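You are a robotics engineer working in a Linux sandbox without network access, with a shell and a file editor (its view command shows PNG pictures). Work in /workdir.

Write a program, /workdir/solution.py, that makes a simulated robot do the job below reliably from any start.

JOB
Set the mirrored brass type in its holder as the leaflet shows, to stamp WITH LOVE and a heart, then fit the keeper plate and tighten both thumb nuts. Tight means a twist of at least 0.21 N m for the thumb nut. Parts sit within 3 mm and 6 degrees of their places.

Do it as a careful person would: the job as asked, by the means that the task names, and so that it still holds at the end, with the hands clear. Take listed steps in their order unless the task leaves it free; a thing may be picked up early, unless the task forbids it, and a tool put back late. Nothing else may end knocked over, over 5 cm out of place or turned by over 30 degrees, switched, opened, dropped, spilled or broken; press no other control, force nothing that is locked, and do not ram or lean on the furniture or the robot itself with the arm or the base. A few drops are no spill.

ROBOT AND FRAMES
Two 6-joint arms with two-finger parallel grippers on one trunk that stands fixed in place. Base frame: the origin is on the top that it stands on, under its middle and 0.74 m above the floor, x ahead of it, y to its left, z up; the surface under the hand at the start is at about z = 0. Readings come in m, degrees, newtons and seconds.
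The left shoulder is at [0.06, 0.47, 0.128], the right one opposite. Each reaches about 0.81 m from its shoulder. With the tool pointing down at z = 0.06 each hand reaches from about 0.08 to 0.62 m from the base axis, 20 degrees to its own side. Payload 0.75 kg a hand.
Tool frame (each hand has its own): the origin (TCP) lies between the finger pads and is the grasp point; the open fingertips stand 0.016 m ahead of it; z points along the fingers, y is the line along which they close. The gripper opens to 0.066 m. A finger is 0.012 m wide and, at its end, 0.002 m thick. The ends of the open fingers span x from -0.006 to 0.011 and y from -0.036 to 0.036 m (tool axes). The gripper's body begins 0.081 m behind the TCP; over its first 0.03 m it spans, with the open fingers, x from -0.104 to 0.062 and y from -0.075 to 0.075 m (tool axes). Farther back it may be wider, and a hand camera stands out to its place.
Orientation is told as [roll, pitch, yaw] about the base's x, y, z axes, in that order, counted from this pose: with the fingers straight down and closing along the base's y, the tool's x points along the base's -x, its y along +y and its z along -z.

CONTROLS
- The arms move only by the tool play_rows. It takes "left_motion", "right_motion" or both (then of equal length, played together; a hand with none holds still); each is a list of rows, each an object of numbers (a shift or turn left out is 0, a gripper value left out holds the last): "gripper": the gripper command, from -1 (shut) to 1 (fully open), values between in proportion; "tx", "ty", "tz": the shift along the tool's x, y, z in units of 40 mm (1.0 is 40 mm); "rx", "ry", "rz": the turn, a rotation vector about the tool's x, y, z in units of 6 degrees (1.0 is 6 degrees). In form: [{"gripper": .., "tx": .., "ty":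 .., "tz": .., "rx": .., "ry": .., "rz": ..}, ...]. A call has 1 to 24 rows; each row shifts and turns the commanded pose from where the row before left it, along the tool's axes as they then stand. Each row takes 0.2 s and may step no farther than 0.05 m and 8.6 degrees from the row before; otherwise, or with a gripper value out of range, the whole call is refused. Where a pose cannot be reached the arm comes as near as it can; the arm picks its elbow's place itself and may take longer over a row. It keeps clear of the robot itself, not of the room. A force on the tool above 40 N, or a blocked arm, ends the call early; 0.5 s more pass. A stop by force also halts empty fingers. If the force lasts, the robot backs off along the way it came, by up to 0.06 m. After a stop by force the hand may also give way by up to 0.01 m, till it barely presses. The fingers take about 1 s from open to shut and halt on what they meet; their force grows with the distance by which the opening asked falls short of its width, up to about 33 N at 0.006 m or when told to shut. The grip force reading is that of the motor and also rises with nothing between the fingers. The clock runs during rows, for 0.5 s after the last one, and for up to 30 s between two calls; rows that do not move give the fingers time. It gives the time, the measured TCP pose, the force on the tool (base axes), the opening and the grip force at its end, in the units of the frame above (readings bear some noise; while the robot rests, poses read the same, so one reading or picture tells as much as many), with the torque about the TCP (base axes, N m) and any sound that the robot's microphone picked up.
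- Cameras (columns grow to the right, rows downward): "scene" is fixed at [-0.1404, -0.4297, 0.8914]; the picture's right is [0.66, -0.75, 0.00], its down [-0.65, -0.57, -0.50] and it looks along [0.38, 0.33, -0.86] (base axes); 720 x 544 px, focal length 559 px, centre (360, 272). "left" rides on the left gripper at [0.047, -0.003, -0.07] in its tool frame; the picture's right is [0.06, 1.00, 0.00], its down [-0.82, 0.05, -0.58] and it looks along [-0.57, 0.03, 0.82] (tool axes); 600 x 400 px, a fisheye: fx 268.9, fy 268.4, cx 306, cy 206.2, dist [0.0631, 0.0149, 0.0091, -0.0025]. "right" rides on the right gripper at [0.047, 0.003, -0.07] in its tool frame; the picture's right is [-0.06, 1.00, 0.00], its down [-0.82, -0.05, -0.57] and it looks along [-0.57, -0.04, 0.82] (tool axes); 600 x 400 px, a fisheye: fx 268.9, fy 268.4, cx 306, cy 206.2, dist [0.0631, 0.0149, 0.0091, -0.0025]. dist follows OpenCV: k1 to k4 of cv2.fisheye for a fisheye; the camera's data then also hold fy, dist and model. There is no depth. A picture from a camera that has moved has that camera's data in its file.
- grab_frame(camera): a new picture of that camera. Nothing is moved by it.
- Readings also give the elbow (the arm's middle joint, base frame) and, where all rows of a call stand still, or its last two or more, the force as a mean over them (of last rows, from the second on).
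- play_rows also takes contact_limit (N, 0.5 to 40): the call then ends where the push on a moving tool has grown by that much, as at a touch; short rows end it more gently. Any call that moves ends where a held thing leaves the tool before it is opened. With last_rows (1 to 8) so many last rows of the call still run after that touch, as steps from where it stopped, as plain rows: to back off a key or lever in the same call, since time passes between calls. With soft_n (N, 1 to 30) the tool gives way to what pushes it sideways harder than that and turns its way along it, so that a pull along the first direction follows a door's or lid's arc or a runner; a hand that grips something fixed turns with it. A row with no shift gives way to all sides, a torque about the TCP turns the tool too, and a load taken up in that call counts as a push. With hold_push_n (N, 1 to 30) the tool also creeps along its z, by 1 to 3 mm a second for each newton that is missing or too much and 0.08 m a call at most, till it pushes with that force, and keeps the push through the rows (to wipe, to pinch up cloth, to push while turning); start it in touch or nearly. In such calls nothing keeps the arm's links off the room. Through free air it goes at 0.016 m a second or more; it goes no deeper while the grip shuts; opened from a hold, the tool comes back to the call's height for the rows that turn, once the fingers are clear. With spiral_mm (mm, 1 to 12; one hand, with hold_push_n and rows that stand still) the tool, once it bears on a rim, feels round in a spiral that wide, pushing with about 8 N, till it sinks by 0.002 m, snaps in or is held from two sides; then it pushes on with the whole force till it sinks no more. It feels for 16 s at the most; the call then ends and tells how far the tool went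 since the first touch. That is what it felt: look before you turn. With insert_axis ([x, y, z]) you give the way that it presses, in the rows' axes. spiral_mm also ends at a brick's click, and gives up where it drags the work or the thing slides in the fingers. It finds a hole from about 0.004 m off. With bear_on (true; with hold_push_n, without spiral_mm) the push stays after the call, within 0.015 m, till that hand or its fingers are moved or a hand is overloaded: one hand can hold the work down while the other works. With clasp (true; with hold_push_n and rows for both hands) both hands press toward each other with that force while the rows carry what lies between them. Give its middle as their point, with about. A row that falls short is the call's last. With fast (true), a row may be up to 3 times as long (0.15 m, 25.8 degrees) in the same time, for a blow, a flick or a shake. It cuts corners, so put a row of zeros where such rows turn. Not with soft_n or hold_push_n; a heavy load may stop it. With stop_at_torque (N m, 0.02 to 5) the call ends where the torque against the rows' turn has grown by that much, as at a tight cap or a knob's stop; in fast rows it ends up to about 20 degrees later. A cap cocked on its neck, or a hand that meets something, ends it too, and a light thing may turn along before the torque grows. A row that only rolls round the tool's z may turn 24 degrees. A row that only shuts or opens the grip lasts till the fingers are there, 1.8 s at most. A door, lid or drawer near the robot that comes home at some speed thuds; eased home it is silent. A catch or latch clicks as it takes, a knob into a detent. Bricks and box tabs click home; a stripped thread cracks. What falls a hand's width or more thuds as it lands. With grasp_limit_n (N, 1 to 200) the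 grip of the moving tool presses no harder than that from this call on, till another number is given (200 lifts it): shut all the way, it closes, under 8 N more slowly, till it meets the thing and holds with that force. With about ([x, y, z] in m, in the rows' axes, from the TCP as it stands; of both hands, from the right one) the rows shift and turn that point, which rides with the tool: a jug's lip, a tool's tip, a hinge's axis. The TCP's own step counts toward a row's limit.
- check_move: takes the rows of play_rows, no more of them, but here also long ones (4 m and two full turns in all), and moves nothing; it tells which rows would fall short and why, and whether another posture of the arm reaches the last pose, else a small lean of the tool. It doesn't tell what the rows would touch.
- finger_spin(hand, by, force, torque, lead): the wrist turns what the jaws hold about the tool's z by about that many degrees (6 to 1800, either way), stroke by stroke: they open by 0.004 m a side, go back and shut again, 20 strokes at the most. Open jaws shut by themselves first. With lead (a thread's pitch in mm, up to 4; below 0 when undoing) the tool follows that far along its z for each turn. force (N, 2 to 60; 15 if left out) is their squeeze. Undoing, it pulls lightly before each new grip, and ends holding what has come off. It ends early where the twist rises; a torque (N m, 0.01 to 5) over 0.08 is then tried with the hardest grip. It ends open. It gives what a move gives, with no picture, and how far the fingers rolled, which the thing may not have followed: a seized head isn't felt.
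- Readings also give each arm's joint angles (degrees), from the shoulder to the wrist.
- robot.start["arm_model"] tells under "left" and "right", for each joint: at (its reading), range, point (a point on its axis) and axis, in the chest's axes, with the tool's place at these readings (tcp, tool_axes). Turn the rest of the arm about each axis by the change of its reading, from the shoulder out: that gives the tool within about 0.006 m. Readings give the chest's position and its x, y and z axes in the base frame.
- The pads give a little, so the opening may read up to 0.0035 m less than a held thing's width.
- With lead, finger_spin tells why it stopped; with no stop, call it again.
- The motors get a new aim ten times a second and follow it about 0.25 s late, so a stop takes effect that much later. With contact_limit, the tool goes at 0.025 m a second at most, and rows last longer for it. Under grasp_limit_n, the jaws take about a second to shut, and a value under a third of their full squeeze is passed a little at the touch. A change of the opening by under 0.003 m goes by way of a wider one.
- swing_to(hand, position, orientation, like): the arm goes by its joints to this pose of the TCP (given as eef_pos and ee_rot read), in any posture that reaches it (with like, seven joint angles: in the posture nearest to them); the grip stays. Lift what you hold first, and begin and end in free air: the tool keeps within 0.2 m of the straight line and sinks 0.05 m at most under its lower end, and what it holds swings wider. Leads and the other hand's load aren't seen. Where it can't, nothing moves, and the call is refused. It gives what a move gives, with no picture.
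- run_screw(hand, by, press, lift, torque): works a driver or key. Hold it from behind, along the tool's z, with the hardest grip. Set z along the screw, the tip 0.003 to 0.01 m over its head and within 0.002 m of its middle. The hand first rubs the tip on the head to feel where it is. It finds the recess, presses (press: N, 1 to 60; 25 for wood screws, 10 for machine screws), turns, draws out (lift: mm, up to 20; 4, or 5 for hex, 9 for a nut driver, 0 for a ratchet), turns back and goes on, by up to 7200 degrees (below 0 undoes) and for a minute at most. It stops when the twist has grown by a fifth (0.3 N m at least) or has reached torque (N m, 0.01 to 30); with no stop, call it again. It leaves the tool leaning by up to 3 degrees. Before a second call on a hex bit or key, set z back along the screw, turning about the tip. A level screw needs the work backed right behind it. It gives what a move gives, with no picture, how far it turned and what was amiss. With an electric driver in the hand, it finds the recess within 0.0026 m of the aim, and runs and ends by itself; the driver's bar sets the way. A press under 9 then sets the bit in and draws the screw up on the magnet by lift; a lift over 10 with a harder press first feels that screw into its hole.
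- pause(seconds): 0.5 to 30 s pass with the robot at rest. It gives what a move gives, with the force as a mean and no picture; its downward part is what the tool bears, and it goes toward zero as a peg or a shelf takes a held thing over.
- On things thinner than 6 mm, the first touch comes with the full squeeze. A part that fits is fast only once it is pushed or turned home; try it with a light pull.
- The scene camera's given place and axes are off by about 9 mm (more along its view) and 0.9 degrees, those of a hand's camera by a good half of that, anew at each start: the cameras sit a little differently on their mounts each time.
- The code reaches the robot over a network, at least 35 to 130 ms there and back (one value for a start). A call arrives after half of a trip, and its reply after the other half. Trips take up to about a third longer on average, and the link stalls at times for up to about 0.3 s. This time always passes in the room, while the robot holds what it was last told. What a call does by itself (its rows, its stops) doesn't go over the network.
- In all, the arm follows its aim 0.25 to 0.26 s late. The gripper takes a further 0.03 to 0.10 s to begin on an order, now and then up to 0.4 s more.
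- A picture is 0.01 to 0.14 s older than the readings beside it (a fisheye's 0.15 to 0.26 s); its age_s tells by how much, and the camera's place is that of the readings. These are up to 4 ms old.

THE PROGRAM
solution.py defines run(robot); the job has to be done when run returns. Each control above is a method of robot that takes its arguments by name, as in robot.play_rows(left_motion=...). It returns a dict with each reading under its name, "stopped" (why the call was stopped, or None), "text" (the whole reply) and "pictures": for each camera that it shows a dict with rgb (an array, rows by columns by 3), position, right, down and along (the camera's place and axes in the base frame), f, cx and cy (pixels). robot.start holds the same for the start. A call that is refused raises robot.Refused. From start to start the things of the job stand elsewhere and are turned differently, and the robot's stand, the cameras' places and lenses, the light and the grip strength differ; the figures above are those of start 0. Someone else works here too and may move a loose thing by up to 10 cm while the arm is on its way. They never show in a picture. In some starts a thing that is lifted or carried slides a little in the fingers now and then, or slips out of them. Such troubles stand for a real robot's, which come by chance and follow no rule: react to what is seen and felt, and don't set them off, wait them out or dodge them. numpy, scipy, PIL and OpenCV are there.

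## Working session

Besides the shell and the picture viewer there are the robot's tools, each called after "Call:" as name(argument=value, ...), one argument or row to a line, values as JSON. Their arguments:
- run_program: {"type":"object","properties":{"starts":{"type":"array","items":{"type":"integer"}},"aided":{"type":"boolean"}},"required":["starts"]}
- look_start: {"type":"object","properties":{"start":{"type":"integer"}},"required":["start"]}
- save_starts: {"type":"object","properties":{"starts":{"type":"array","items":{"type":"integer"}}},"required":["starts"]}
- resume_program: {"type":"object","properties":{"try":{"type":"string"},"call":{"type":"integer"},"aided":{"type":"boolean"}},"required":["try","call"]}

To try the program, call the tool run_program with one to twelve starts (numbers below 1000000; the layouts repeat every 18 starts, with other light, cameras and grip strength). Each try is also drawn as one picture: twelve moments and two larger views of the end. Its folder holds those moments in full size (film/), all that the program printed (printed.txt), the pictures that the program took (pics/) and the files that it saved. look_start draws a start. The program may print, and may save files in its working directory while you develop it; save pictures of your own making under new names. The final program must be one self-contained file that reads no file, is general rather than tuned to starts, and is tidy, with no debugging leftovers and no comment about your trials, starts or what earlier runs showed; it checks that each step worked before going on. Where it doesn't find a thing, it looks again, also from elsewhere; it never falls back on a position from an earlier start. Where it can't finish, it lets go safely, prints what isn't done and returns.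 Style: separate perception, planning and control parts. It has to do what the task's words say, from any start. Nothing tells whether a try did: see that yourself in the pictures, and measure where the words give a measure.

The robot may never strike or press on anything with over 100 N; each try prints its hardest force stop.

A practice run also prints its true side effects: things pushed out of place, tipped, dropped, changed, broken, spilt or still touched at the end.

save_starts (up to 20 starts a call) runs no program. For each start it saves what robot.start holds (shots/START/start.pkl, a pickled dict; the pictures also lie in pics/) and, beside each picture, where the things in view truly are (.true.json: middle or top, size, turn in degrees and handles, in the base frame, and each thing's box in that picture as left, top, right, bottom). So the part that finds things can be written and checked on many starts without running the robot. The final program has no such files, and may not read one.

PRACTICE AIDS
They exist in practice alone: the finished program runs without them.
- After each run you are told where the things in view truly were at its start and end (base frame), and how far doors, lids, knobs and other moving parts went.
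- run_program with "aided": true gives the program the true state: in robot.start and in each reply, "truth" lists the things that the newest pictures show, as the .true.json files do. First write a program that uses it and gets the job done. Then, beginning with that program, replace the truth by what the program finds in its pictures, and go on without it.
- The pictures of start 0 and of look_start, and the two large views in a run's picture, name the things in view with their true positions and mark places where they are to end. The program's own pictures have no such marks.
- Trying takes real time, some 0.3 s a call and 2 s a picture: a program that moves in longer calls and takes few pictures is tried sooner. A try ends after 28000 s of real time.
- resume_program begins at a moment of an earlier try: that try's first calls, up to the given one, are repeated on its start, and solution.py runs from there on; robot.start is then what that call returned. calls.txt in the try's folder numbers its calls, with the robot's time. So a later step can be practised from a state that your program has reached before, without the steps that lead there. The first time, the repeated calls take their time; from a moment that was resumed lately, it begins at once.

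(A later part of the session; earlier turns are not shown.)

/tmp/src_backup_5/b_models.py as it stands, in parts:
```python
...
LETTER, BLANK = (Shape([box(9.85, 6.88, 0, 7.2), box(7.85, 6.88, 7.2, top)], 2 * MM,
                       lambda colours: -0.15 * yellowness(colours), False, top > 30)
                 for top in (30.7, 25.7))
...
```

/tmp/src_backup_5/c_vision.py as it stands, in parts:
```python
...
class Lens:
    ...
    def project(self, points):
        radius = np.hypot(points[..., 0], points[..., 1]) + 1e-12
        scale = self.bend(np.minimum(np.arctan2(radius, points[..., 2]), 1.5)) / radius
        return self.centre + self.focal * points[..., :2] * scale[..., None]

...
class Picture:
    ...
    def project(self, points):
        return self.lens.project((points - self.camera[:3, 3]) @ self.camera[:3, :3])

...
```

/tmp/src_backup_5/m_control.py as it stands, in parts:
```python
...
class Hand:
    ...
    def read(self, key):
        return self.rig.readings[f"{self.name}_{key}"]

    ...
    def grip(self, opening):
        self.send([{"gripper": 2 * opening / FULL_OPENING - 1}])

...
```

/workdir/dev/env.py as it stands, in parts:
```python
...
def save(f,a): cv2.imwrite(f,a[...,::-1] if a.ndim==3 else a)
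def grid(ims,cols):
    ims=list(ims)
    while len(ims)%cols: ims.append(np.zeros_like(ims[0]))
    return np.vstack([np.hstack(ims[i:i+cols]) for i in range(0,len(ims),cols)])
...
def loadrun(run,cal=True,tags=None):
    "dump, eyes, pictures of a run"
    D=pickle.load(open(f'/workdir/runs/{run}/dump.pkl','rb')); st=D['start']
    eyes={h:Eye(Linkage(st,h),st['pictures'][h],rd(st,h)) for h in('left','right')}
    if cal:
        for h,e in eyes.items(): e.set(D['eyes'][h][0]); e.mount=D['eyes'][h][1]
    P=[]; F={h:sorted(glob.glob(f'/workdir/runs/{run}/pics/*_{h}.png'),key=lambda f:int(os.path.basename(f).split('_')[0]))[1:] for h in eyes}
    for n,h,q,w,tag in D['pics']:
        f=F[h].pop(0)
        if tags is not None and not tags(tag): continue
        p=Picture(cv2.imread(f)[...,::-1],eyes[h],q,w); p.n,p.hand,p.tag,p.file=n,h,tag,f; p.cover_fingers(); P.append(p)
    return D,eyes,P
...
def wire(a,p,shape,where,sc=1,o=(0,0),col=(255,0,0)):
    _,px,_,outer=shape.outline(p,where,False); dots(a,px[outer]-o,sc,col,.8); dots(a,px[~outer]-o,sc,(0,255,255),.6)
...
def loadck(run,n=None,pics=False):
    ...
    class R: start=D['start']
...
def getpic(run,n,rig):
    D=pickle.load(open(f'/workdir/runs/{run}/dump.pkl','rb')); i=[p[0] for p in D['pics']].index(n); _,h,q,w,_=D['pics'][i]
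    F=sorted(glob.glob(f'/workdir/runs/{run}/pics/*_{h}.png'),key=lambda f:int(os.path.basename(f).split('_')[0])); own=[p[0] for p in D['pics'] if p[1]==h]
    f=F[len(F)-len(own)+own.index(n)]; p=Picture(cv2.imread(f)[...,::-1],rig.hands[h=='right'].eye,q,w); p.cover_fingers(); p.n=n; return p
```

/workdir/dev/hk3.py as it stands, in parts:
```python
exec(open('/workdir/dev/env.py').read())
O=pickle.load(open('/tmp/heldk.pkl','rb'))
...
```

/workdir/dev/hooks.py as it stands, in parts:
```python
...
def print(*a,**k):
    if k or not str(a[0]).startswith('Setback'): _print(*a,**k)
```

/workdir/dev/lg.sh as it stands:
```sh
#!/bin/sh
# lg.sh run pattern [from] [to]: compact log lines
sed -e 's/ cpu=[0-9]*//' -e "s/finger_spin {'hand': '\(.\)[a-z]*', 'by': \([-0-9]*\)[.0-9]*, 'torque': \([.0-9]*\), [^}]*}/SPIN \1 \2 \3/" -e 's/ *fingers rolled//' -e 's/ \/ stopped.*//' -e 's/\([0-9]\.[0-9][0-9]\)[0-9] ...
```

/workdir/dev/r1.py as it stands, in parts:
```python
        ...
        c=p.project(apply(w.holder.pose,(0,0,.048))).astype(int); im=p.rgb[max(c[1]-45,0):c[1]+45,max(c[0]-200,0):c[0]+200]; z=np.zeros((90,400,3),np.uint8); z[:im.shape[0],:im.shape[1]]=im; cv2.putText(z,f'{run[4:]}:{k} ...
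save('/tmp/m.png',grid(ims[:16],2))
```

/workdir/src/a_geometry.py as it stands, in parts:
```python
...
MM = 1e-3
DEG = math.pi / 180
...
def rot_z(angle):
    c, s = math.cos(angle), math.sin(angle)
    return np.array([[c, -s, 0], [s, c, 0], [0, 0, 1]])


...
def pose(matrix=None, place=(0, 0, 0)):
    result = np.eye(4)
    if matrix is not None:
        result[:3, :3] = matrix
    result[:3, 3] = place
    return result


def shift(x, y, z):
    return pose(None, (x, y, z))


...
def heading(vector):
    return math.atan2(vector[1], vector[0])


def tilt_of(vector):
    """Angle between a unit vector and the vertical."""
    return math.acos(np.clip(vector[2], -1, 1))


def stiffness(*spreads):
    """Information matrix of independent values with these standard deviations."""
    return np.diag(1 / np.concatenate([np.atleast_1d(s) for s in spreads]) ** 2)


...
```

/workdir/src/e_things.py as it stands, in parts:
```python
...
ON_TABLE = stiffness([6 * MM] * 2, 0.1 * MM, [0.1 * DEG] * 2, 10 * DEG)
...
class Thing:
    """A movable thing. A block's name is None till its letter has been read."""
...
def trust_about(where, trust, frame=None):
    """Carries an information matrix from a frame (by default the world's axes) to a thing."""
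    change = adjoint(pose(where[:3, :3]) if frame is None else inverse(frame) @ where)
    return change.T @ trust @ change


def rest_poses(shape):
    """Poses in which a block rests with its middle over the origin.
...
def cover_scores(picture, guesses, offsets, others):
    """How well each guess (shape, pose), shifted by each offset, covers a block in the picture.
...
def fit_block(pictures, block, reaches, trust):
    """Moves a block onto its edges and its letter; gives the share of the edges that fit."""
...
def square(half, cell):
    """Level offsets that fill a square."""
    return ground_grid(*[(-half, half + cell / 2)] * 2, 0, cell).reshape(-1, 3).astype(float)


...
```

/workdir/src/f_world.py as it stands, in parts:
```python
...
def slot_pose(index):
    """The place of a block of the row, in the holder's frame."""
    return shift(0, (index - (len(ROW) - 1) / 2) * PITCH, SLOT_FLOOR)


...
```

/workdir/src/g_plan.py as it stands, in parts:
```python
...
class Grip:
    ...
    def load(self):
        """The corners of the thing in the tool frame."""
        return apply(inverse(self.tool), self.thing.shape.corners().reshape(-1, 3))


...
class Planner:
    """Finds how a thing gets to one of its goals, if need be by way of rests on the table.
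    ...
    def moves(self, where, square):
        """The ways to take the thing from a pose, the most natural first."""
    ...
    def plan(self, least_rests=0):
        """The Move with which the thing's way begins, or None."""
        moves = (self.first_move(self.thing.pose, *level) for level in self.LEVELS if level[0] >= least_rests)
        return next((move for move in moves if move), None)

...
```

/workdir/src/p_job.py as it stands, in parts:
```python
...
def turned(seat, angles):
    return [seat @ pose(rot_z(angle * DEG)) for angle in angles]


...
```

Call:
run_program(
  starts=[102,79,98,73,76,108,109,122,123,125],
  aided=true,
)

```text
start 102: the program ran to its end; ended at 1229 s after 696 calls; force stops 0; side effects: none; picture: runs/035_start102/film.png
truly, at the start (base frame, m): steel type holder middle [0.252, -0.04, 0.027], turned -90.0 degrees; letter w type block middle [0.381, 0.246, 0.025], turned 77.0 degrees; letter i type block middle [0.423, -0.271, 0.025], turned 161.0 degrees; letter t type block middle [0.401, 0.02, 0.025], turned -108.0 degrees; letter h type block middle [0.282, -0.381, 0.017], turned 71.0 degrees; blank type block middle [0.345, 0.316, 0.013], turned 92.0 degrees; letter l type block middle [0.172, -0.224, 0.007], turned -46.0 degrees; letter o type block middle [0.435, -0.036, 0.025], turned 117.0 degrees; letter v type block middle [0.154, -0.085, 0.017], turned -176.0 degrees; letter e type block middle [0.413, -0.12, 0.025], turned -34.0 degrees; heart type block middle [0.465, 0.115, 0.017], turned -162.0 degrees; black keeper plate middle [0.34, -0.04, 0.023], turned -90.0 degrees; thumb nut middle [0.118, 0.261, 0.007], turned 111.0 degrees; thumb nut middle [0.293, -0.214, 0.015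], turned -87.0 degrees; letter s type block middle [0.35, 0.16, 0.025], turned -90.0 degrees; letter n type block middle [0.295, 0.16, 0.025], turned -90.0 degrees
truly, at the end (base frame, m): steel type holder middle [0.25, -0.035, 0.027], turned -90.0 degrees; letter w type block middle [0.25, -0.1, 0.039], turned -90.0 degrees; letter i type block middle [0.25, -0.085, 0.039], turned -90.0 degrees; letter t type block middle [0.25, -0.071, 0.039], turned -90.0 degrees; letter h type block middle [0.25, -0.057, 0.039], turned 90.0 degrees; blank type block middle [0.25, -0.043, 0.035], turned -90.0 degrees; letter l type block middle [0.25, -0.029, 0.039], turned -90.0 degrees; letter o type block middle [0.25, -0.015, 0.039], turned 91.0 degrees; letter v type block middle [0.25, -0.001, 0.039], turned -89.0 degrees; letter e type block middle [0.25, 0.014, 0.039], turned -89.0 degrees; heart type block middle [0.249, 0.029, 0.039], turned -89.0 degrees; black keeper plate middle [0.25, -0.036, 0.032], turned -90.0 degrees; thumb nut middle [0.249, 0.077, 0.041], turned 126.0 degrees; thumb nut middle [0.251, -0.147, 0.041], turned -87.0 degrees; letter a type block middle [0.24, 0.19, 0.025], turned -90.0 degrees; letter n type block middle [0.295, 0.16, 0.025], turned -90.0 degrees
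END [] {'a'}

start 79: the program ran to its end; ended at 925 s after 559 calls; force stops 0; side effects: none; picture: runs/035_start79/film.png
truly, at the start (base frame, m): steel type holder middle [0.252, 0.06, 0.027], turned -90.0 degrees; letter w type block middle [0.434, 0.112, 0.025], turned -28.0 degrees; letter i type block middle [0.08, -0.07, 0.017], turned -120.0 degrees; letter t type block middle [0.303, -0.288, 0.017], turned -97.0 degrees; letter h type block middle [0.388, -0.288, 0.009], turned 8.0 degrees; blank type block middle [0.224, 0.395, 0.013], turned -35.0 degrees; letter l type block middle [0.247, -0.28, 0.017], turned 21.0 degrees; letter o type block middle [0.288, 0.405, 0.017], turned 58.0 degrees; letter v type block middle [0.334, -0.22, 0.025], turned -70.0 degrees; letter e type block middle [0.4, -0.137, 0.025], turned 164.0 degrees; heart type block middle [0.117, 0.262, 0.017], turned -54.0 degrees; black keeper plate middle [0.34, 0.06, 0.023], turned -90.0 degrees; thumb nut middle [0.4, -0.004, 0.015], turned 124.0 degrees; thumb nut middle [0.157, -0.269, 0.007], turned 8.0 degrees; type board middle [0.32, 0.06, 0.01], turned -90.0 degrees; letter n type block middle [0.295, 0.26, 0.025], turned -90.0 degrees
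truly, at the end (base frame, m): steel type holder middle [0.251, 0.061, 0.027], turned -90.0 degrees; letter w type block middle [0.251, -0.004, 0.039], turned -90.0 degrees; letter i type block middle [0.251, 0.01, 0.039], turned -90.0 degrees; letter t type block middle [0.251, 0.025, 0.039], turned -90.0 degrees; letter h type block middle [0.251, 0.039, 0.039], turned 90.0 degrees; blank type block middle [0.251, 0.054, 0.035], turned -90.0 degrees; letter l type block middle [0.251, 0.068, 0.039], turned -90.0 degrees; letter o type block middle [0.251, 0.082, 0.039], turned -90.0 degrees; letter v type block middle [0.251, 0.096, 0.039], turned -90.0 degrees; letter e type block middle [0.251, 0.11, 0.039], turned -90.0 degrees; heart type block middle [0.251, 0.125, 0.039], turned -90.0 degrees; black keeper plate middle [0.251, 0.06, 0.032], turned -90.0 degrees; thumb nut middle [0.252, 0.173, 0.041], turned 128.0 degrees; thumb nut middle [0.251, -0.051, 0.041], turned -12.0 degrees; letter a type block middle [0.24, 0.29, 0.025], turned -90.0 degrees; letter n type block middle [0.295, 0.26, 0.025], turned -90.0 degrees
END [] {'b'}

start 98: the program ran to its end; ended at 755 s after 446 calls; force stops 0; side effects: none; picture: runs/035_start98/film.png
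truly, at the start (base frame, m): steel type holder middle [0.252, 0.06, 0.027], turned -90.0 degrees; letter w type block middle [0.419, 0.278, 0.025], turned 28.0 degrees; letter i type block middle [0.419, -0.246, 0.025], turned 57.0 degrees; letter t type block middle [0.284, -0.134, 0.025], turned -26.0 degrees; letter h type block middle [0.25, -0.228, 0.025], turned 98.0 degrees; blank type block middle [0.144, 0.14, 0.013], turned 158.0 degrees; letter l type block middle [0.396, 0.081, 0.025], turned -132.0 degrees; letter o type block middle [0.432, 0.093, 0.025], turned -162.0 degrees; letter v type block middle [0.345, -0.248, 0.025], turned 144.0 degrees; letter e type block middle [0.151, 0.023, 0.017], turned 32.0 degrees; heart type block middle [0.377, 0.288, 0.025], turned -98.0 degrees; black keeper plate middle [0.34, 0.06, 0.023], turned -90.0 degrees; thumb nut middle [0.431, 0.03, 0.015], turned -44.0 degrees; thumb nut middle [0.445, -0.116, 0.012], turned -63.0 degrees; letter n type block middle [0.295, 0.26, 0.025], turned -90.0 degrees; letter s type block middle [0.35, 0.26, 0.025], turned -90.0 degrees
truly, at the end (base frame, m): steel type holder middle [0.252, 0.06, 0.027], turned -90.0 degrees; letter w type block middle [0.252, -0.005, 0.039], turned -90.0 degrees; letter i type block middle [0.252, 0.009, 0.039], turned 90.0 degrees; letter t type block middle [0.252, 0.024, 0.039], turned -90.0 degrees; letter h type block middle [0.252, 0.038, 0.039], turned 90.0 degrees; blank type block middle [0.251, 0.053, 0.035], turned 90.0 degrees; letter l type block middle [0.252, 0.068, 0.039], turned -90.0 degrees; letter o type block middle [0.252, 0.082, 0.039], turned 90.0 degrees; letter v type block middle [0.252, 0.096, 0.039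], turned -90.0 degrees; letter e type block middle [0.252, 0.11, 0.039], turned -90.0 degrees; heart type block middle [0.251, 0.125, 0.039], turned -90.0 degrees; black keeper plate middle [0.252, 0.06, 0.032], turned -90.0 degrees; thumb nut middle [0.252, 0.172, 0.041], turned 120.0 degrees; thumb nut middle [0.252, -0.052, 0.041], turned -76.0 degrees; letter a type block middle [0.24, 0.29, 0.025], turned -90.0 degrees; letter n type block middle [0.295, 0.26, 0.025], turned -90.0 degrees
END [] set()

start 73: the program ran to its end; ended at 956 s after 583 calls; force stops 0; side effects: none; picture: runs/035_start73/film.png
truly, at the start (base frame, m): steel type holder middle [0.152, -0.018, 0.024], turned 72.0 degrees; letter w type block middle [0.167, 0.195, 0.017], turned 163.0 degrees; letter i type block middle [0.294, -0.067, 0.025], turned 29.0 degrees; letter t type block middle [0.245, -0.347, 0.017], turned 135.0 degrees; letter h type block middle [0.292, -0.001, 0.025], turned 149.0 degrees; blank type block middle [0.405, 0.094, 0.021], turned -153.0 degrees; letter l type block middle [0.32, -0.236, 0.025], turned -4.0 degrees; letter o type block middle [0.239, 0.368, 0.017], turned 124.0 degrees; letter v type block middle [0.173, -0.344, 0.017], turned -11.0 degrees; letter e type block middle [0.255, 0.003, 0.025], turned -83.0 degrees; heart type block middle [0.267, 0.314, 0.025], turned 78.0 degrees; black keeper plate middle [0.34, 0.01, 0.023], turned -90.0 degrees; thumb nut middle [0.45, 0.015, 0.009], turned 94.0 degrees; thumb nut middle [0.255, 0.098, 0.015], turned 25.0 degrees; type board middle [0.32, 0.01, 0.01], turned -90.0 degrees; letter n type block middle [0.295, 0.21, 0.025], turned -90.0 degrees
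truly, at the end (base frame, m): steel type holder middle [0.151, -0.018, 0.024], turned 72.0 degrees; letter w type block middle [0.13, -0.08, 0.034], turned -108.0 degrees; letter i type block middle [0.134, -0.066, 0.034], turned 72.0 degrees; letter t type block middle [0.138, -0.053, 0.035], turned -108.0 degrees; letter h type block middle [0.143, -0.04, 0.035], turned -108.0 degrees; blank type block middle [0.148, -0.025, 0.031], turned -108.0 degrees; letter l type block middle [0.152, -0.011, 0.035], turned -108.0 degrees; letter o type block middle [0.156, 0.002, 0.036], turned 72.0 degrees; letter v type block middle [0.16, 0.015, 0.036], turned -108.0 degrees; letter e type block middle [0.165, 0.029, 0.036], turned -108.0 degrees; heart type block middle [0.17, 0.044, 0.037], turned -108.0 degrees; black keeper plate middle [0.15, -0.019, 0.029], turned -108.0 degrees; thumb nut middle [0.185, 0.089, 0.04], turned 24.0 degrees; thumb nut middle [0.115, -0.124, 0.036], turned 143.0 degrees; letter a type block middle [0.24, 0.24, 0.025], turned -90.0 degrees; letter n type block middle [0.295, 0.21, 0.025], turned -90.0 degrees
END [] {'b'}

start 76: the program ran to its end; ended at 951 s after 564 calls; force stops 0; side effects: none; picture: runs/035_start76/film.png
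truly, at the start (base frame, m): steel type holder middle [0.145, -0.019, 0.026], turned 82.0 degrees; letter w type block middle [0.23, 0.092, 0.025], turned -115.0 degrees; letter i type block middle [0.118, -0.31, 0.007], turned -166.0 degrees; letter t type block middle [0.312, -0.151, 0.025], turned -36.0 degrees; letter h type block middle [0.363, -0.24, 0.025], turned 142.0 degrees; blank type block middle [0.337, -0.017, 0.021], turned 137.0 degrees; letter l type block middle [0.241, -0.14, 0.025], turned 69.0 degrees; letter o type block middle [0.065, 0.324, 0.017], turned 6.0 degrees; letter v type block middle [0.244, -0.097, 0.025], turned -8.0 degrees; letter e type block middle [0.384, -0.289, 0.025], turned -39.0 degrees; heart type block middle [0.089, 0.247, 0.017], turned -98.0 degrees; black keeper plate middle [0.29, 0.01, 0.023], turned -90.0 degrees; thumb nut middle [0.058, 0.122, 0.007], turned -6.0 degrees; thumb nut middle [0.2, 0.156, 0.015], turned -145.0 degrees; letter s type block middle [0.3, 0.21, 0.025], turned -90.0 degrees; letter n type block middle [0.245, 0.21, 0.025], turned -90.0 degrees
truly, at the end (base frame, m): steel type holder middle [0.14, -0.019, 0.025], turned 84.0 degrees; letter w type block middle [0.13, -0.082, 0.036], turned -96.0 degrees; letter i type block middle [0.132, -0.068, 0.036], turned -96.0 degrees; letter t type block middle [0.133, -0.054, 0.036], turned -96.0 degrees; letter h type block middle [0.135, -0.041, 0.037], turned -96.0 degrees; blank type block middle [0.137, -0.027, 0.033], turned 84.0 degrees; letter l type block middle [0.138, -0.012, 0.037], turned -96.0 degrees; letter o type block middle [0.14, 0.002, 0.037], turned -96.0 degrees; letter v type block middle [0.141, 0.016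, 0.038], turned -96.0 degrees; letter e type block middle [0.143, 0.031, 0.038], turned -96.0 degrees; heart type block middle [0.145, 0.046, 0.038], turned -96.0 degrees; black keeper plate middle [0.139, -0.019, 0.031], turned -97.0 degrees; thumb nut middle [0.15, 0.093, 0.042], turned -35.0 degrees; thumb nut middle [0.125, -0.13, 0.038], turned 15.0 degrees; letter a type block middle [0.191, 0.24, 0.025], turned -90.0 degrees; letter n type block middle [0.246, 0.21, 0.025], turned -90.0 degrees
END [] {'b'}

start 108: the program ran to its end; ended at 944 s after 558 calls; force stops 0; side effects: none; picture: runs/035_start108/film.png
truly, at the start (base frame, m): steel type holder middle [0.237, -0.061, 0.027], turned -104.0 degrees; letter w type block middle [0.203, 0.108, 0.025], turned 180.0 degrees; letter i type block middle [0.437, -0.322, 0.025], turned -43.0 degrees; letter t type block middle [0.157, -0.349, 0.017], turned 71.0 degrees; letter h type block middle [0.152, -0.262, 0.017], turned -146.0 degrees; blank type block middle [0.34, 0.264, 0.021], turned 135.0 degrees; letter l type block middle [0.428, -0.071, 0.025], turned -99.0 degrees; letter o type block middle [0.387, 0.039, 0.025], turned 15.0 degrees; letter v type block middle [0.416, -0.291, 0.025], turned -92.0 degrees; letter e type block middle [0.236, -0.262, 0.025], turned -105.0 degrees; heart type block middle [0.19, 0.315, 0.017], turned 110.0 degrees; black keeper plate middle [0.34, -0.04, 0.023], turned -90.0 degrees; thumb nut middle [0.4, 0.244, 0.015], turned 180.0 degrees; thumb nut middle [0.398, -0.253, 0.015], turned -21.0 degrees; type board middle [0.32, -0.04, 0.01], turned -90.0 degrees; letter n type block middle [0.295, 0.16, 0.025], turned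 -90.0 degrees
truly, at the end (base frame, m): steel type holder middle [0.237, -0.061, 0.027], turned -104.0 degrees; letter w type block middle [0.221, -0.124, 0.039], turned -104.0 degrees; letter i type block middle [0.225, -0.11, 0.039], turned 76.0 degrees; letter t type block middle [0.228, -0.096, 0.039], turned -104.0 degrees; letter h type block middle [0.232, -0.081, 0.039], turned -104.0 degrees; blank type block middle [0.235, -0.068, 0.035], turned -103.0 degrees; letter l type block middle [0.238, -0.053, 0.039], turned -104.0 degrees; letter o type block middle [0.242, -0.04, 0.039], turned -104.0 degrees; letter v type block middle [0.245, -0.026, 0.039], turned -104.0 degrees; letter e type block middle [0.249, -0.013, 0.039], turned -104.0 degrees; heart type block middle [0.252, 0.002, 0.039], turned -104.0 degrees; black keeper plate middle [0.237, -0.06, 0.032], turned -104.0 degrees; thumb nut middle [0.263, 0.048, 0.041], turned 125.0 degrees; thumb nut middle [0.21, -0.169, 0.041], turned -32.0 degrees; letter a type block middle [0.24, 0.19, 0.025], turned -90.0 degrees; letter n type block middle [0.295, 0.16, 0.025], turned -90.0 degrees
END [] {'a'}

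start 109: the program ran to its end; ended at 970 s after 570 calls; force stops 0; side effects: none; picture: runs/035_start109/film.png
truly, at the start (base frame, m): steel type holder middle [0.152, -0.018, 0.024], turned 72.0 degrees; letter w type block middle [0.166, 0.195, 0.017], turned 163.0 degrees; letter i type block middle [0.294, -0.067, 0.025], turned 29.0 degrees; letter t type block middle [0.245, -0.347, 0.017], turned 135.0 degrees; letter h type block middle [0.292, -0.001, 0.025], turned 149.0 degrees; blank type block middle [0.405, 0.094, 0.021], turned -153.0 degrees; letter l type block middle [0.32, -0.236, 0.025], turned -4.0 degrees; letter o type block middle [0.239, 0.368, 0.017], turned 124.0 degrees; letter v type block middle [0.173, -0.344, 0.017], turned -11.0 degrees; letter e type block middle [0.255, 0.003, 0.025], turned -83.0 degrees; heart type block middle [0.267, 0.314, 0.025], turned 78.0 degrees; black keeper plate middle [0.34, 0.01, 0.023], turned -90.0 degrees; thumb nut middle [0.45, 0.015, 0.009], turned 94.0 degrees; thumb nut middle [0.255, 0.098, 0.015], turned 25.0 degrees; type board middle [0.32, 0.01, 0.01], turned -90.0 degrees; type leaflet middle [0.584, -0.001, 0.133], turned -90.0 degrees
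truly, at the end (base frame, m): steel type holder middle [0.151, -0.018, 0.024], turned 73.0 degrees; letter w type block middle [0.13, -0.08, 0.034], turned -107.0 degrees; letter i type block middle [0.134, -0.067, 0.034], turned 73.0 degrees; letter t type block middle [0.138, -0.053, 0.035], turned -107.0 degrees; letter h type block middle [0.143, -0.038, 0.035], turned 73.0 degrees; blank type block middle [0.148, -0.025, 0.031], turned -107.0 degrees; letter l type block middle [0.152, -0.011, 0.035], turned -107.0 degrees; letter o type block middle [0.156, 0.002, 0.036], turned 73.0 degrees; letter v type block middle [0.16, 0.015, 0.036], turned -107.0 degrees; letter e type block middle [0.164, 0.029, 0.036], turned -107.0 degrees; heart type block middle [0.168, 0.042, 0.037], turned -107.0 degrees; black keeper plate middle [0.149, -0.019, 0.029], turned -107.0 degrees; thumb nut middle [0.183, 0.089, 0.04], turned 83.0 degrees; thumb nut middle [0.116, -0.125, 0.036], turned 151.0 degrees; letter a type block middle [0.24, 0.24, 0.025], turned -90.0 degrees; letter n type block middle [0.295, 0.21, 0.025], turned -90.0 degrees
END [] {'b'}

start 122: the program ran to its end; ended at 796 s after 483 calls; force stops 0; side effects: none; picture: runs/035_start122/film.png
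truly, at the start (base frame, m): steel type holder middle [0.191, -0.04, 0.026], turned -51.0 degrees; letter w type block middle [0.308, 0.171, 0.025], turned 107.0 degrees; letter i type block middle [0.386, -0.032, 0.025], turned 41.0 degrees; letter t type block middle [0.17, -0.256, 0.017], turned -79.0 degrees; letter h type block middle [0.325, -0.174, 0.025], turned -108.0 degrees; blank type block middle [0.435, 0.284, 0.021], turned 38.0 degrees; letter l type block middle [0.435, -0.189, 0.025], turned -46.0 degrees; letter o type block middle [0.233, 0.121, 0.025], turned 28.0 degrees; letter v type block middle [0.153, -0.292, 0.017], turned 108.0 degrees; letter e type block middle [0.185, -0.347, 0.017], turned 27.0 degrees; heart type block middle [0.277, 0.311, 0.025], turned -28.0 degrees; black keeper plate middle [0.34, 0.01, 0.023], turned -90.0 degrees; thumb nut middle [0.445, -0.021, 0.012], turned 25.0 degrees; thumb nut middle [0.263, -0.335, 0.007], turned 141.0 degrees; letter s type block middle [0.35, 0.21, 0.025], turned -90.0 degrees; letter a type block middle [0.24, 0.24, 0.025], turned -90.0 degrees
truly, at the end (base frame, m): steel type holder middle [0.187, -0.041, 0.026], turned -52.0 degrees; letter w type block middle [0.225, -0.092, 0.04], turned -52.0 degrees; letter i type block middle [0.216, -0.08, 0.04], turned 128.0 degrees; letter t type block middle [0.208, -0.069, 0.039], turned -52.0 degrees; letter h type block middle [0.199, -0.058, 0.039], turned -52.0 degrees; blank type block middle [0.191, -0.047, 0.034], turned -51.0 degrees; letter l type block middle [0.182, -0.036, 0.038], turned -52.0 degrees; letter o type block middle [0.173, -0.024, 0.037], turned -52.0 degrees; letter v type block middle [0.164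, -0.013, 0.036], turned -52.0 degrees; letter e type block middle [0.156, -0.002, 0.036], turned -52.0 degrees; heart type block middle [0.147, 0.01, 0.035], turned -52.0 degrees; black keeper plate middle [0.187, -0.042, 0.032], turned -52.0 degrees; thumb nut middle [0.255, -0.129, 0.045], turned 103.0 degrees; thumb nut middle [0.118, 0.048, 0.036], turned 173.0 degrees; letter a type block middle [0.24, 0.24, 0.025], turned -90.0 degrees; letter n type block middle [0.295, 0.21, 0.025], turned -90.0 degrees
END [] set()

start 123: the program ran to its end; ended at 1382 s after 798 calls; force stops 0; side effects: none; picture: runs/035_start123/film.png
truly, at the start (base frame, m): steel type holder middle [0.162, -0.099, 0.019], turned 88.0 degrees; letter w type block middle [0.234, 0.233, 0.025], turned -115.0 degrees; letter i type block middle [0.27, -0.093, 0.025], turned -63.0 degrees; letter t type block middle [0.465, -0.175, 0.007], turned -174.0 degrees; letter h type block middle [0.347, -0.33, 0.015], turned 13.0 degrees; blank type block middle [0.47, 0.056, 0.007], turned 31.0 degrees; letter l type block middle [0.426, -0.122, 0.025], turned 134.0 degrees; letter o type block middle [0.467, -0.02, 0.007], turned 139.0 degrees; letter v type block middle [0.258, -0.134, 0.025], turned 30.0 degrees; letter e type block middle [0.396, -0.002, 0.025], turned -154.0 degrees; heart type block middle [0.334, 0.312, 0.017], turned -167.0 degrees; black keeper plate middle [0.343, -0.039, 0.023], turned -90.0 degrees; thumb nut middle [0.417, 0.197, 0.015], turned -171.0 degrees; thumb nut middle [0.255, -0.031, 0.015], turned -134.0 degrees; letter n type block middle [0.297, 0.16, 0.025], turned -89.0 degrees; letter s type block middle [0.352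, 0.161, 0.025], turned -89.0 degrees
truly, at the end (base frame, m): steel type holder middle [0.162, -0.099, 0.019], turned 88.0 degrees; letter w type block middle [0.16, -0.163, 0.031], turned -92.0 degrees; letter i type block middle [0.161, -0.149, 0.031], turned -92.0 degrees; letter t type block middle [0.161, -0.135, 0.031], turned -92.0 degrees; letter h type block middle [0.162, -0.121, 0.031], turned 87.0 degrees; blank type block middle [0.162, -0.106, 0.027], turned 88.0 degrees; letter l type block middle [0.163, -0.092, 0.031], turned -92.0 degrees; letter o type block middle [0.202, -0.212, 0.012], turned -179.0 degrees; letter v type block middle [0.258, -0.134, 0.025], turned 30.0 degrees; letter e type block middle [0.396, -0.002, 0.025], turned -154.0 degrees; heart type block middle [0.334, 0.312, 0.017], turned -167.0 degrees; black keeper plate middle [0.343, -0.039, 0.023], turned -90.0 degrees; thumb nut middle [0.417, 0.197, 0.015], turned -171.0 degrees; thumb nut middle [0.255, -0.031, 0.015], turned -134.0 degrees; letter a type block middle [0.241, 0.19, 0.025], turned -89.0 degrees; letter n type block middle [0.297, 0.16, 0.025], turned -89.0 degrees
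END ['set O', 'set V', 'set E', 'set heart', 'fit the keeper', 'tighten a nut', 'tighten a nut'] {'a'}

start 125: the program ran to its end; ended at 971 s after 560 calls; force stops 0; side effects: none; picture: runs/035_start125/film.png
truly, at the start (base frame, m): steel type holder middle [0.132, 0.026, 0.025], turned -71.0 degrees; letter w type block middle [0.121, 0.342, 0.017], turned 14.0 degrees; letter i type block middle [0.306, -0.294, 0.017], turned -17.0 degrees; letter t type block middle [0.165, -0.176, 0.025], turned 41.0 degrees; letter h type block middle [0.249, -0.203, 0.025], turned -42.0 degrees; blank type block middle [0.341, 0.269, 0.021], turned 33.0 degrees; letter l type block middle [0.218, -0.244, 0.025], turned 45.0 degrees; letter o type block middle [0.362, 0.144, 0.025], turned -146.0 degrees; letter v type block middle [0.277, -0.249, 0.025], turned 95.0 degrees; letter e type block middle [0.116, -0.176, 0.017], turned -57.0 degrees; heart type block middle [0.075, 0.337, 0.017], turned 179.0 degrees; black keeper plate middle [0.29, 0.06, 0.023], turned -90.0 degrees; thumb nut middle [0.345, 0.377, 0.011], turned 110.0 degrees; thumb nut middle [0.346, -0.003, 0.015], turned 11.0 degrees; type board middle [0.27, 0.06, 0.01], turned -90.0 degrees; letter s type block middle [0.3, 0.26, 0.025], turned -90.0 degrees
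truly, at the end (base frame, m): steel type holder middle [0.13, 0.026, 0.025], turned -71.0 degrees; letter w type block middle [0.149, -0.035, 0.039], turned -71.0 degrees; letter i type block middle [0.145, -0.022, 0.038], turned 109.0 degrees; letter t type block middle [0.14, -0.009, 0.038], turned -71.0 degrees; letter h type block middle [0.135, 0.005, 0.038], turned -71.0 degrees; blank type block middle [0.131, 0.019, 0.033], turned -71.0 degrees; letter l type block middle [0.126, 0.033, 0.037], turned -71.0 degrees; letter o type block middle [0.122, 0.046, 0.036], turned -71.0 degrees; letter v type block middle [0.117, 0.059, 0.036], turned -71.0 degrees; letter e type block middle [0.112, 0.073, 0.035], turned -71.0 degrees; heart type block middle [0.108, 0.086, 0.035], turned -71.0 degrees; black keeper plate middle [0.129, 0.024, 0.031], turned -71.0 degrees; thumb nut middle [0.093, 0.132, 0.036], turned -40.0 degrees; thumb nut middle [0.165, -0.08, 0.043], turned 7.0 degrees; letter a type block middle [0.19, 0.29, 0.025], turned -90.0 degrees; letter n type block middle [0.245, 0.26, 0.025], turned -90.0 degrees
END [] set()
```

```bash
cd /workdir; W=330 dev/lg.sh 035_start123 'SETB|FAULT|pick|put|approach|stock|survey|POPP|strays|held' 280 800 | head -60
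```

```text
[283 t=485] approach T True [ 241.65 -254.63 23.37]
[287 t=491] pick T right ease 1.00 open 32 lean 0 err [-0.28 -0. 0.39 -0.1 -0.13 0.03]
[291 t=498] held True [-0.81 -0.06 2.47 0.36 1.03 -0.06]
[300 t=510] approach H True [ 241.04 -195.7 23.38]
[304 t=518] pick H right ease 1.00 open 32 lean 0 err [ 0.52 0.3 -0.67 0. -0.08 -0.12]
[308 t=523] held True [ 0.29 -0.14 0.72 -0.36 0.35 0.15]
[317 t=536] approach blank True [239.19 -75.54 20.79]
[321 t=541] pick blank right ease 1.00 open 32 lean 0 err [-0.4 0.57 -1.34 -0.04 -0.23 0.05]
[325 t=547] held True [ 0.63 0.05 0.48 -0.04 0.07 -0.32]
[332 t=556] approach L True [ 431.28 -117.27 23.45]
[336 t=563] pick L right ease 1.00 open 32 lean 0 err [ 0.72 0.85 -1.25 -0.22 0.13 -0.11]
[340 t=570] held True [ 0.36 -0.11 0.94 -0.2 -0.19 0.43]
[347 t=580] approach O True [ 166.23 -286.05 15.35]
[351 t=586] pick O right ease 1.00 open 32 lean 0 err [ 0.07 0.7 -0.18 -0.06 0.02 0.4 ]
[354 t=592] play_rows {'fast': False} STOP stopped in row 11 (right hand): the held thing left the tool; the commanded pose is now the measured one | right joints allow a turn about the tool's z of: [190.0, -150.0]
[354 t=592] SETBACK the right arm was stopped: stopped in row 11 (right hand): the held thing left the tool; the commanded pose is now the measured one
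[354 t=592] SETBACK the O has slipped out
[362 t=606] stock [('V', [264, -131, 23], 0), ('nut', [260, -28, 15], 0)]
[366 t=613] strays [('O', [16, -87, 37], 0)]
[366 t=613] approach O False [ 180.87 -184.95 36.78]
[370 t=619] pick O right ease 1.00 open 32 lean 0 err [ 0.74 -0.17 -0.24 0.17 0.08 0.1 ]
[372 t=622] play_rows {'fast': False} STOP stopped in row 7 (right hand): the held thing left the tool; the commanded pose is now the measured one | right joints allow a turn about the tool's z of: [210.0, -130.0]
[372 t=622] SETBACK the right arm was stopped: stopped in row 7 (right hand): the held thing left the tool; the commanded pose is now the measured one
[372 t=622] SETBACK the O has slipped out
[380 t=637] stock [('V', [264, -131, 23], 0), (None, [208, -209, 9], 95)]
[384 t=644] strays []
[384 t=644] SETBACK the block cannot be taken
[392 t=660] stock [('V', [265, -130, 23], 0), (None, [209, -209, 9], 95)]
[396 t=666] strays []
[396 t=666] SETBACK the block cannot be taken
[404 t=682] stock [('V', [265, -131, 23], 0), (None, [209, -209, 9], 95)]
[408 t=688] strays []
[408 t=688] SETBACK the block cannot be taken
[416 t=704] stock [('V', [264, -131, 23], 0), (None, [209, -209, 9], 95)]
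[420 t=710] strays []
[420 t=710] SETBACK the block cannot be taken
[428 t=726] stock [('V', [264, -130, 23], 0), (None, [209, -208, 9], 95)]
[432 t=732] strays []
[432 t=732] approach None False [ 208.97 -208.48 9.13]
[434 t=736] SETBACK the block cannot be taken
[442 t=752] stock [('V', [265, -130, 23], 0), (None, [209, -209, 9], 95)]
[446 t=758] strays []
[446 t=758] SETBACK the block cannot be taken
[454 t=774] stock [('V', [265, -131, 23], 0), (None, [210, -209, 9], 95)]
[458 t=780] strays []
[458 t=780] SETBACK the block cannot be taken
[466 t=796] stock [('V', [265, -131, 23], 0), (None, [209, -209, 9], 95)]
[470 t=803] strays []
[470 t=803] SETBACK the block cannot be taken
[478 t=818] stock [('V', [264, -131, 23], 0), (None, [209, -209, 9], 95)]
[482 t=825] strays []
[482 t=825] approach None False [ 209.14 -208.98 9.13]
[484 t=829] SETBACK the block cannot be taken
[492 t=844] stock [('V', [265, -130, 23], 0), (None, [209, -208, 9], 95)]
[496 t=850] strays []
[496 t=850] approach None False [ 208.99 -208.42 9.14]
[498 t=854] SETBACK the block cannot be taken
[506 t=869] stock [('V', [265, -131, 23], 0), (None, [210, -209, 9], 95)]
[510 t=876] strays []
[510 t=876] SETBACK the block cannot be taken
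```

```bash
cd /workdir; python3 - <<'E'
exec(open('/workdir/dev/env.py').read())
run='035_start123'; D=pickle.load(open(f'runs/{run}/dump.pkl','rb')); print([(p[0],p[1][0]) for p in D['pics'] if 360<p[0]<440])
rig,w=loadck(run,384); b=[b for b in w.blocks if not b.standing][0]; print(b.pose,b.middle); print('board',w.board[:3,3],heading(w.board[:3,0])/DEG,'holder',w.holder.pose[:3,3])
ims=[]
for n,h in [(p[0],p[1]) for p in D['pics'] if 372<p[0]<=380 or p[0]==434 or p[0]==370-2]:
    p=getpic(run,n,rig); c=np.round(p.project(b.middle)).astype(int); c=np.clip(c,(70,70),(530,330)); o=c-70
    im=cv2.resize(p.rgb[o[1]:o[1]+140,o[0]:o[0]+140],None,fx=3.5,fy=3.5,interpolation=cv2.INTER_CUBIC); wire(im,p,b.shape,b.pose,3.5,o); cv2.putText(im,str(n),(3,15),0,.5,(255,255,255)); ims.append(im)
save('/tmp/m.png',grid(ims,3))
E
```

```text
[(362, 'r'), (364, 'r'), (366, 'r'), (368, 'r'), (374, 'r'), (376, 'r'), (378, 'r'), (380, 'r'), (382, 'r'), (384, 'r'), (386, 'r'), (388, 'r'), (390, 'r'), (392, 'r'), (394, 'r'), (396, 'r'), (398, 'r'), (400, 'r'), (402, 'r'), (404, 'r'), (406, 'r'), (408, 'r'), (410, 'r'), (412, 'r'), (414, 'r'), (416, 'r'), (418, 'r'), (420, 'r'), (422, 'r'), (424, 'r'), (426, 'r'), (428, 'r'), (430, 'r'), (432, 'r'), (434, 'r'), (436, 'r'), (438, 'r')]
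[[ 0.06  0.72 -0.69  0.22]
 [ 0.06 -0.69 -0.72 -0.20]
 [-1.00  0.00 -0.08  0.01]
 [ 0.00  0.00  0.00  1.00]] [ 0.21 -0.21  0.01]
board [ 0.33 -0.04 -0.00] 1.3901543306834268 holder [ 0.17 -0.10 -0.00]
```

View /tmp/m.png

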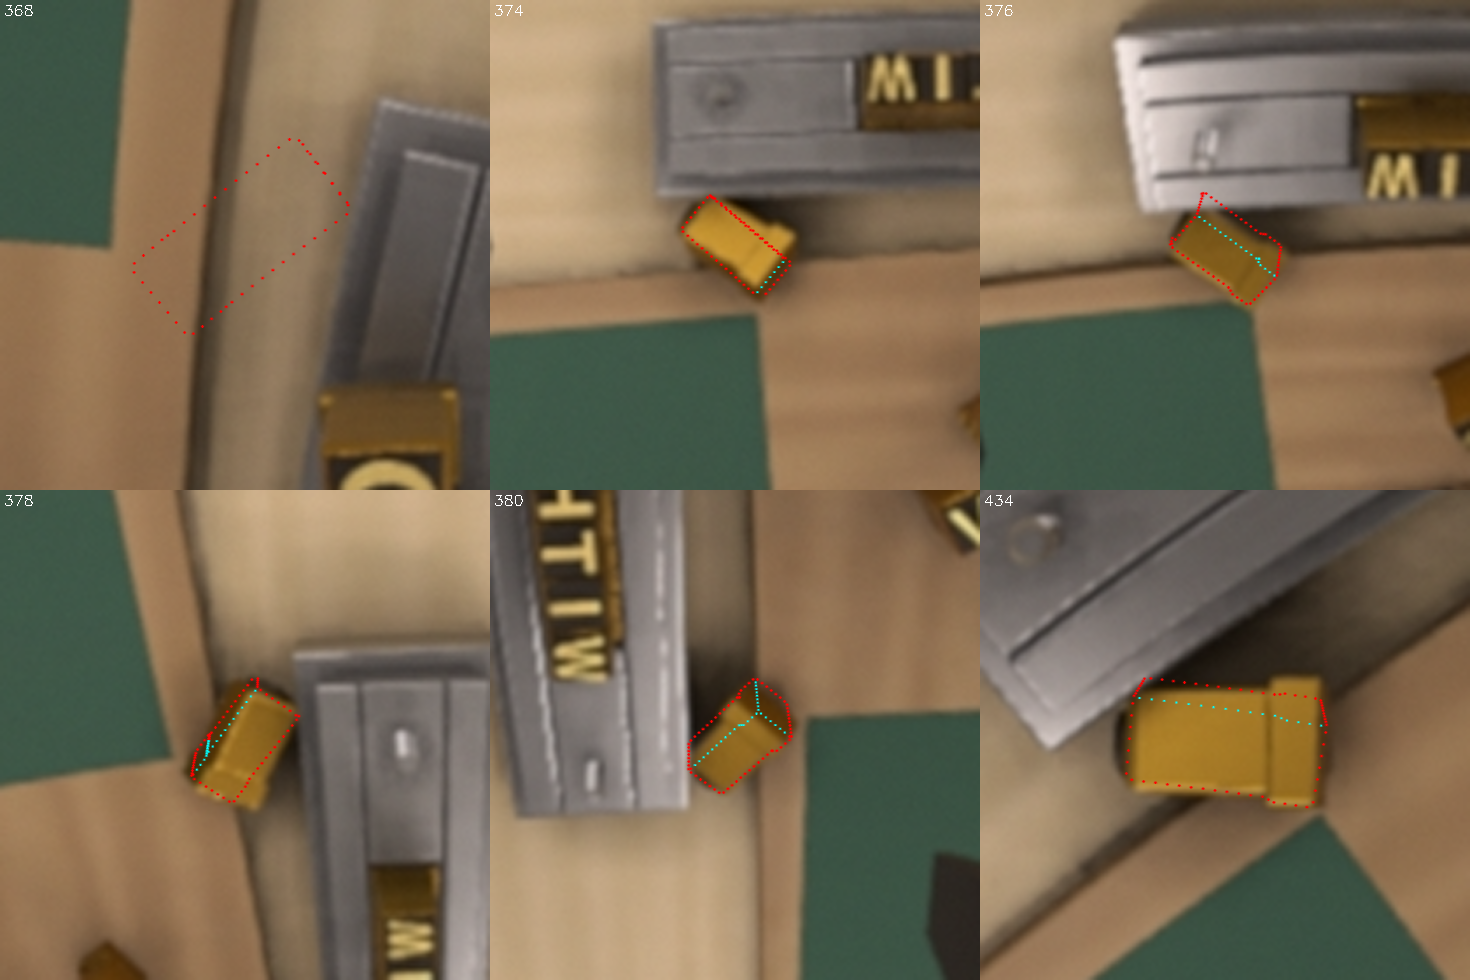

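```bash
cd /workdir; cat > /tmp/t4.py <<'E'
exec(open('/workdir/dev/env.py').read())
run='035_start123'; rig,w=loadck(run,384); b=[b for b in w.blocks if not b.standing][0]
V=[getpic(run,n,rig) for n in (374,376,378,380)]
seed=b.middle; R=[]
others=w.row
for shape in LETTER,BLANK:
  for kind,rest in enumerate(rest_poses(shape)):
    for yaw in range(0,360,15):
        where=pose(rot_z(yaw*DEG),(*seed[:2],0.004))@rest
        sc=sum(cover_scores(v,[(shape,where)],square(6*MM,2*MM),others) for v in V)[0]
        R.append((sc.max()/4,shape,kind,yaw,shift(*square(6*MM,2*MM)[sc.argmax()])@where))
R.sort(key=lambda r:-r[0]); best=[]
for sc,shape,kind,yaw,where in R[:10]:
    t=Thing(shape,where); s=fit_block(V,t,(6,4,2.5,2),trust_about(where,stiffness([5*MM]*3,[15*DEG]*3)))
    a=np.mean([cover_scores(v,[(shape,t.pose)],np.zeros((1,3)),others) for v in V]); best.append((a*(s+.5),t))
    print(round(sc),shape is LETTER,kind,yaw,'->',round(s,2),round(a),t.middle/MM,t.pose[2,:3])
t=max(best,key=lambda x:x[0])[1]
print('old',np.mean([cover_scores(v,[(b.shape,b.pose)],np.zeros((1,3)),others) for v in V]),fit_block(V,copy.copy(b),(2.5,),trust_about(b.pose,ON_TABLE)))
b.pose,b.shape=t.pose,t.shape
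seats=[w.holder.pose@s for s in turned(slot_pose(6),(0,180))]
pl=Planner(w,rig.hands,b,seats); M=pl.moves(b.pose,False); print(len(M),[(m.hand.name,round(m.ease,2),round(m.grip.width*1e3),round(tilt_of(-(b.pose@m.grip.tool)[:3,2])/DEG)) for m in sorted(M,key=lambda m:-m.ease)[:8]])
m=pl.plan(); print(m and (m.hand.name,m.ease,m.grip.width))
E
time python3 /tmp/t4.py
```

```text
423 True 2 240 -> 0.74 526 [ 208.45 -207.85   11.95] [ 0.33  0.92 -0.21]
416 True 2 225 -> 0.72 524 [ 208.38 -207.89   11.98] [ 0.32  0.92 -0.21]
395 True 2 45 -> 0.5 398 [ 210.44 -207.04    8.29] [-0.13  0.99 -0.06]
370 True 2 60 -> 0.47 373 [ 209.69 -209.04   11.72] [-0.06  1.00  0.04]
356 True 3 225 -> 0.56 390 [ 208.59 -208.71   10.93] [-0.99  0.09 -0.08]
348 False 2 45 -> 0.47 344 [ 209.63 -206.23   10.64] [-0.10  0.99  0.09]
335 True 3 45 -> 0.54 356 [ 209.22 -208.61   11.76] [-0.99 -0.14 -0.06]
334 False 2 240 -> 0.6 401 [ 208.96 -206.97   13.68] [ 0.25  0.97  0.01]
334 False 2 225 -> 0.5 371 [ 209.26 -205.79   12.23] [ 0.15  0.98 -0.12]
333 True 3 240 -> 0.57 396 [ 208.62 -209.07   10.99] [-0.99  0.08 -0.14]
old 361.3722 0.48727272727272725
1 [('right', 0.05, 34, 51)]
None
real	0m4.537s
user	0m4.971s
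sys	0m0.338s
```

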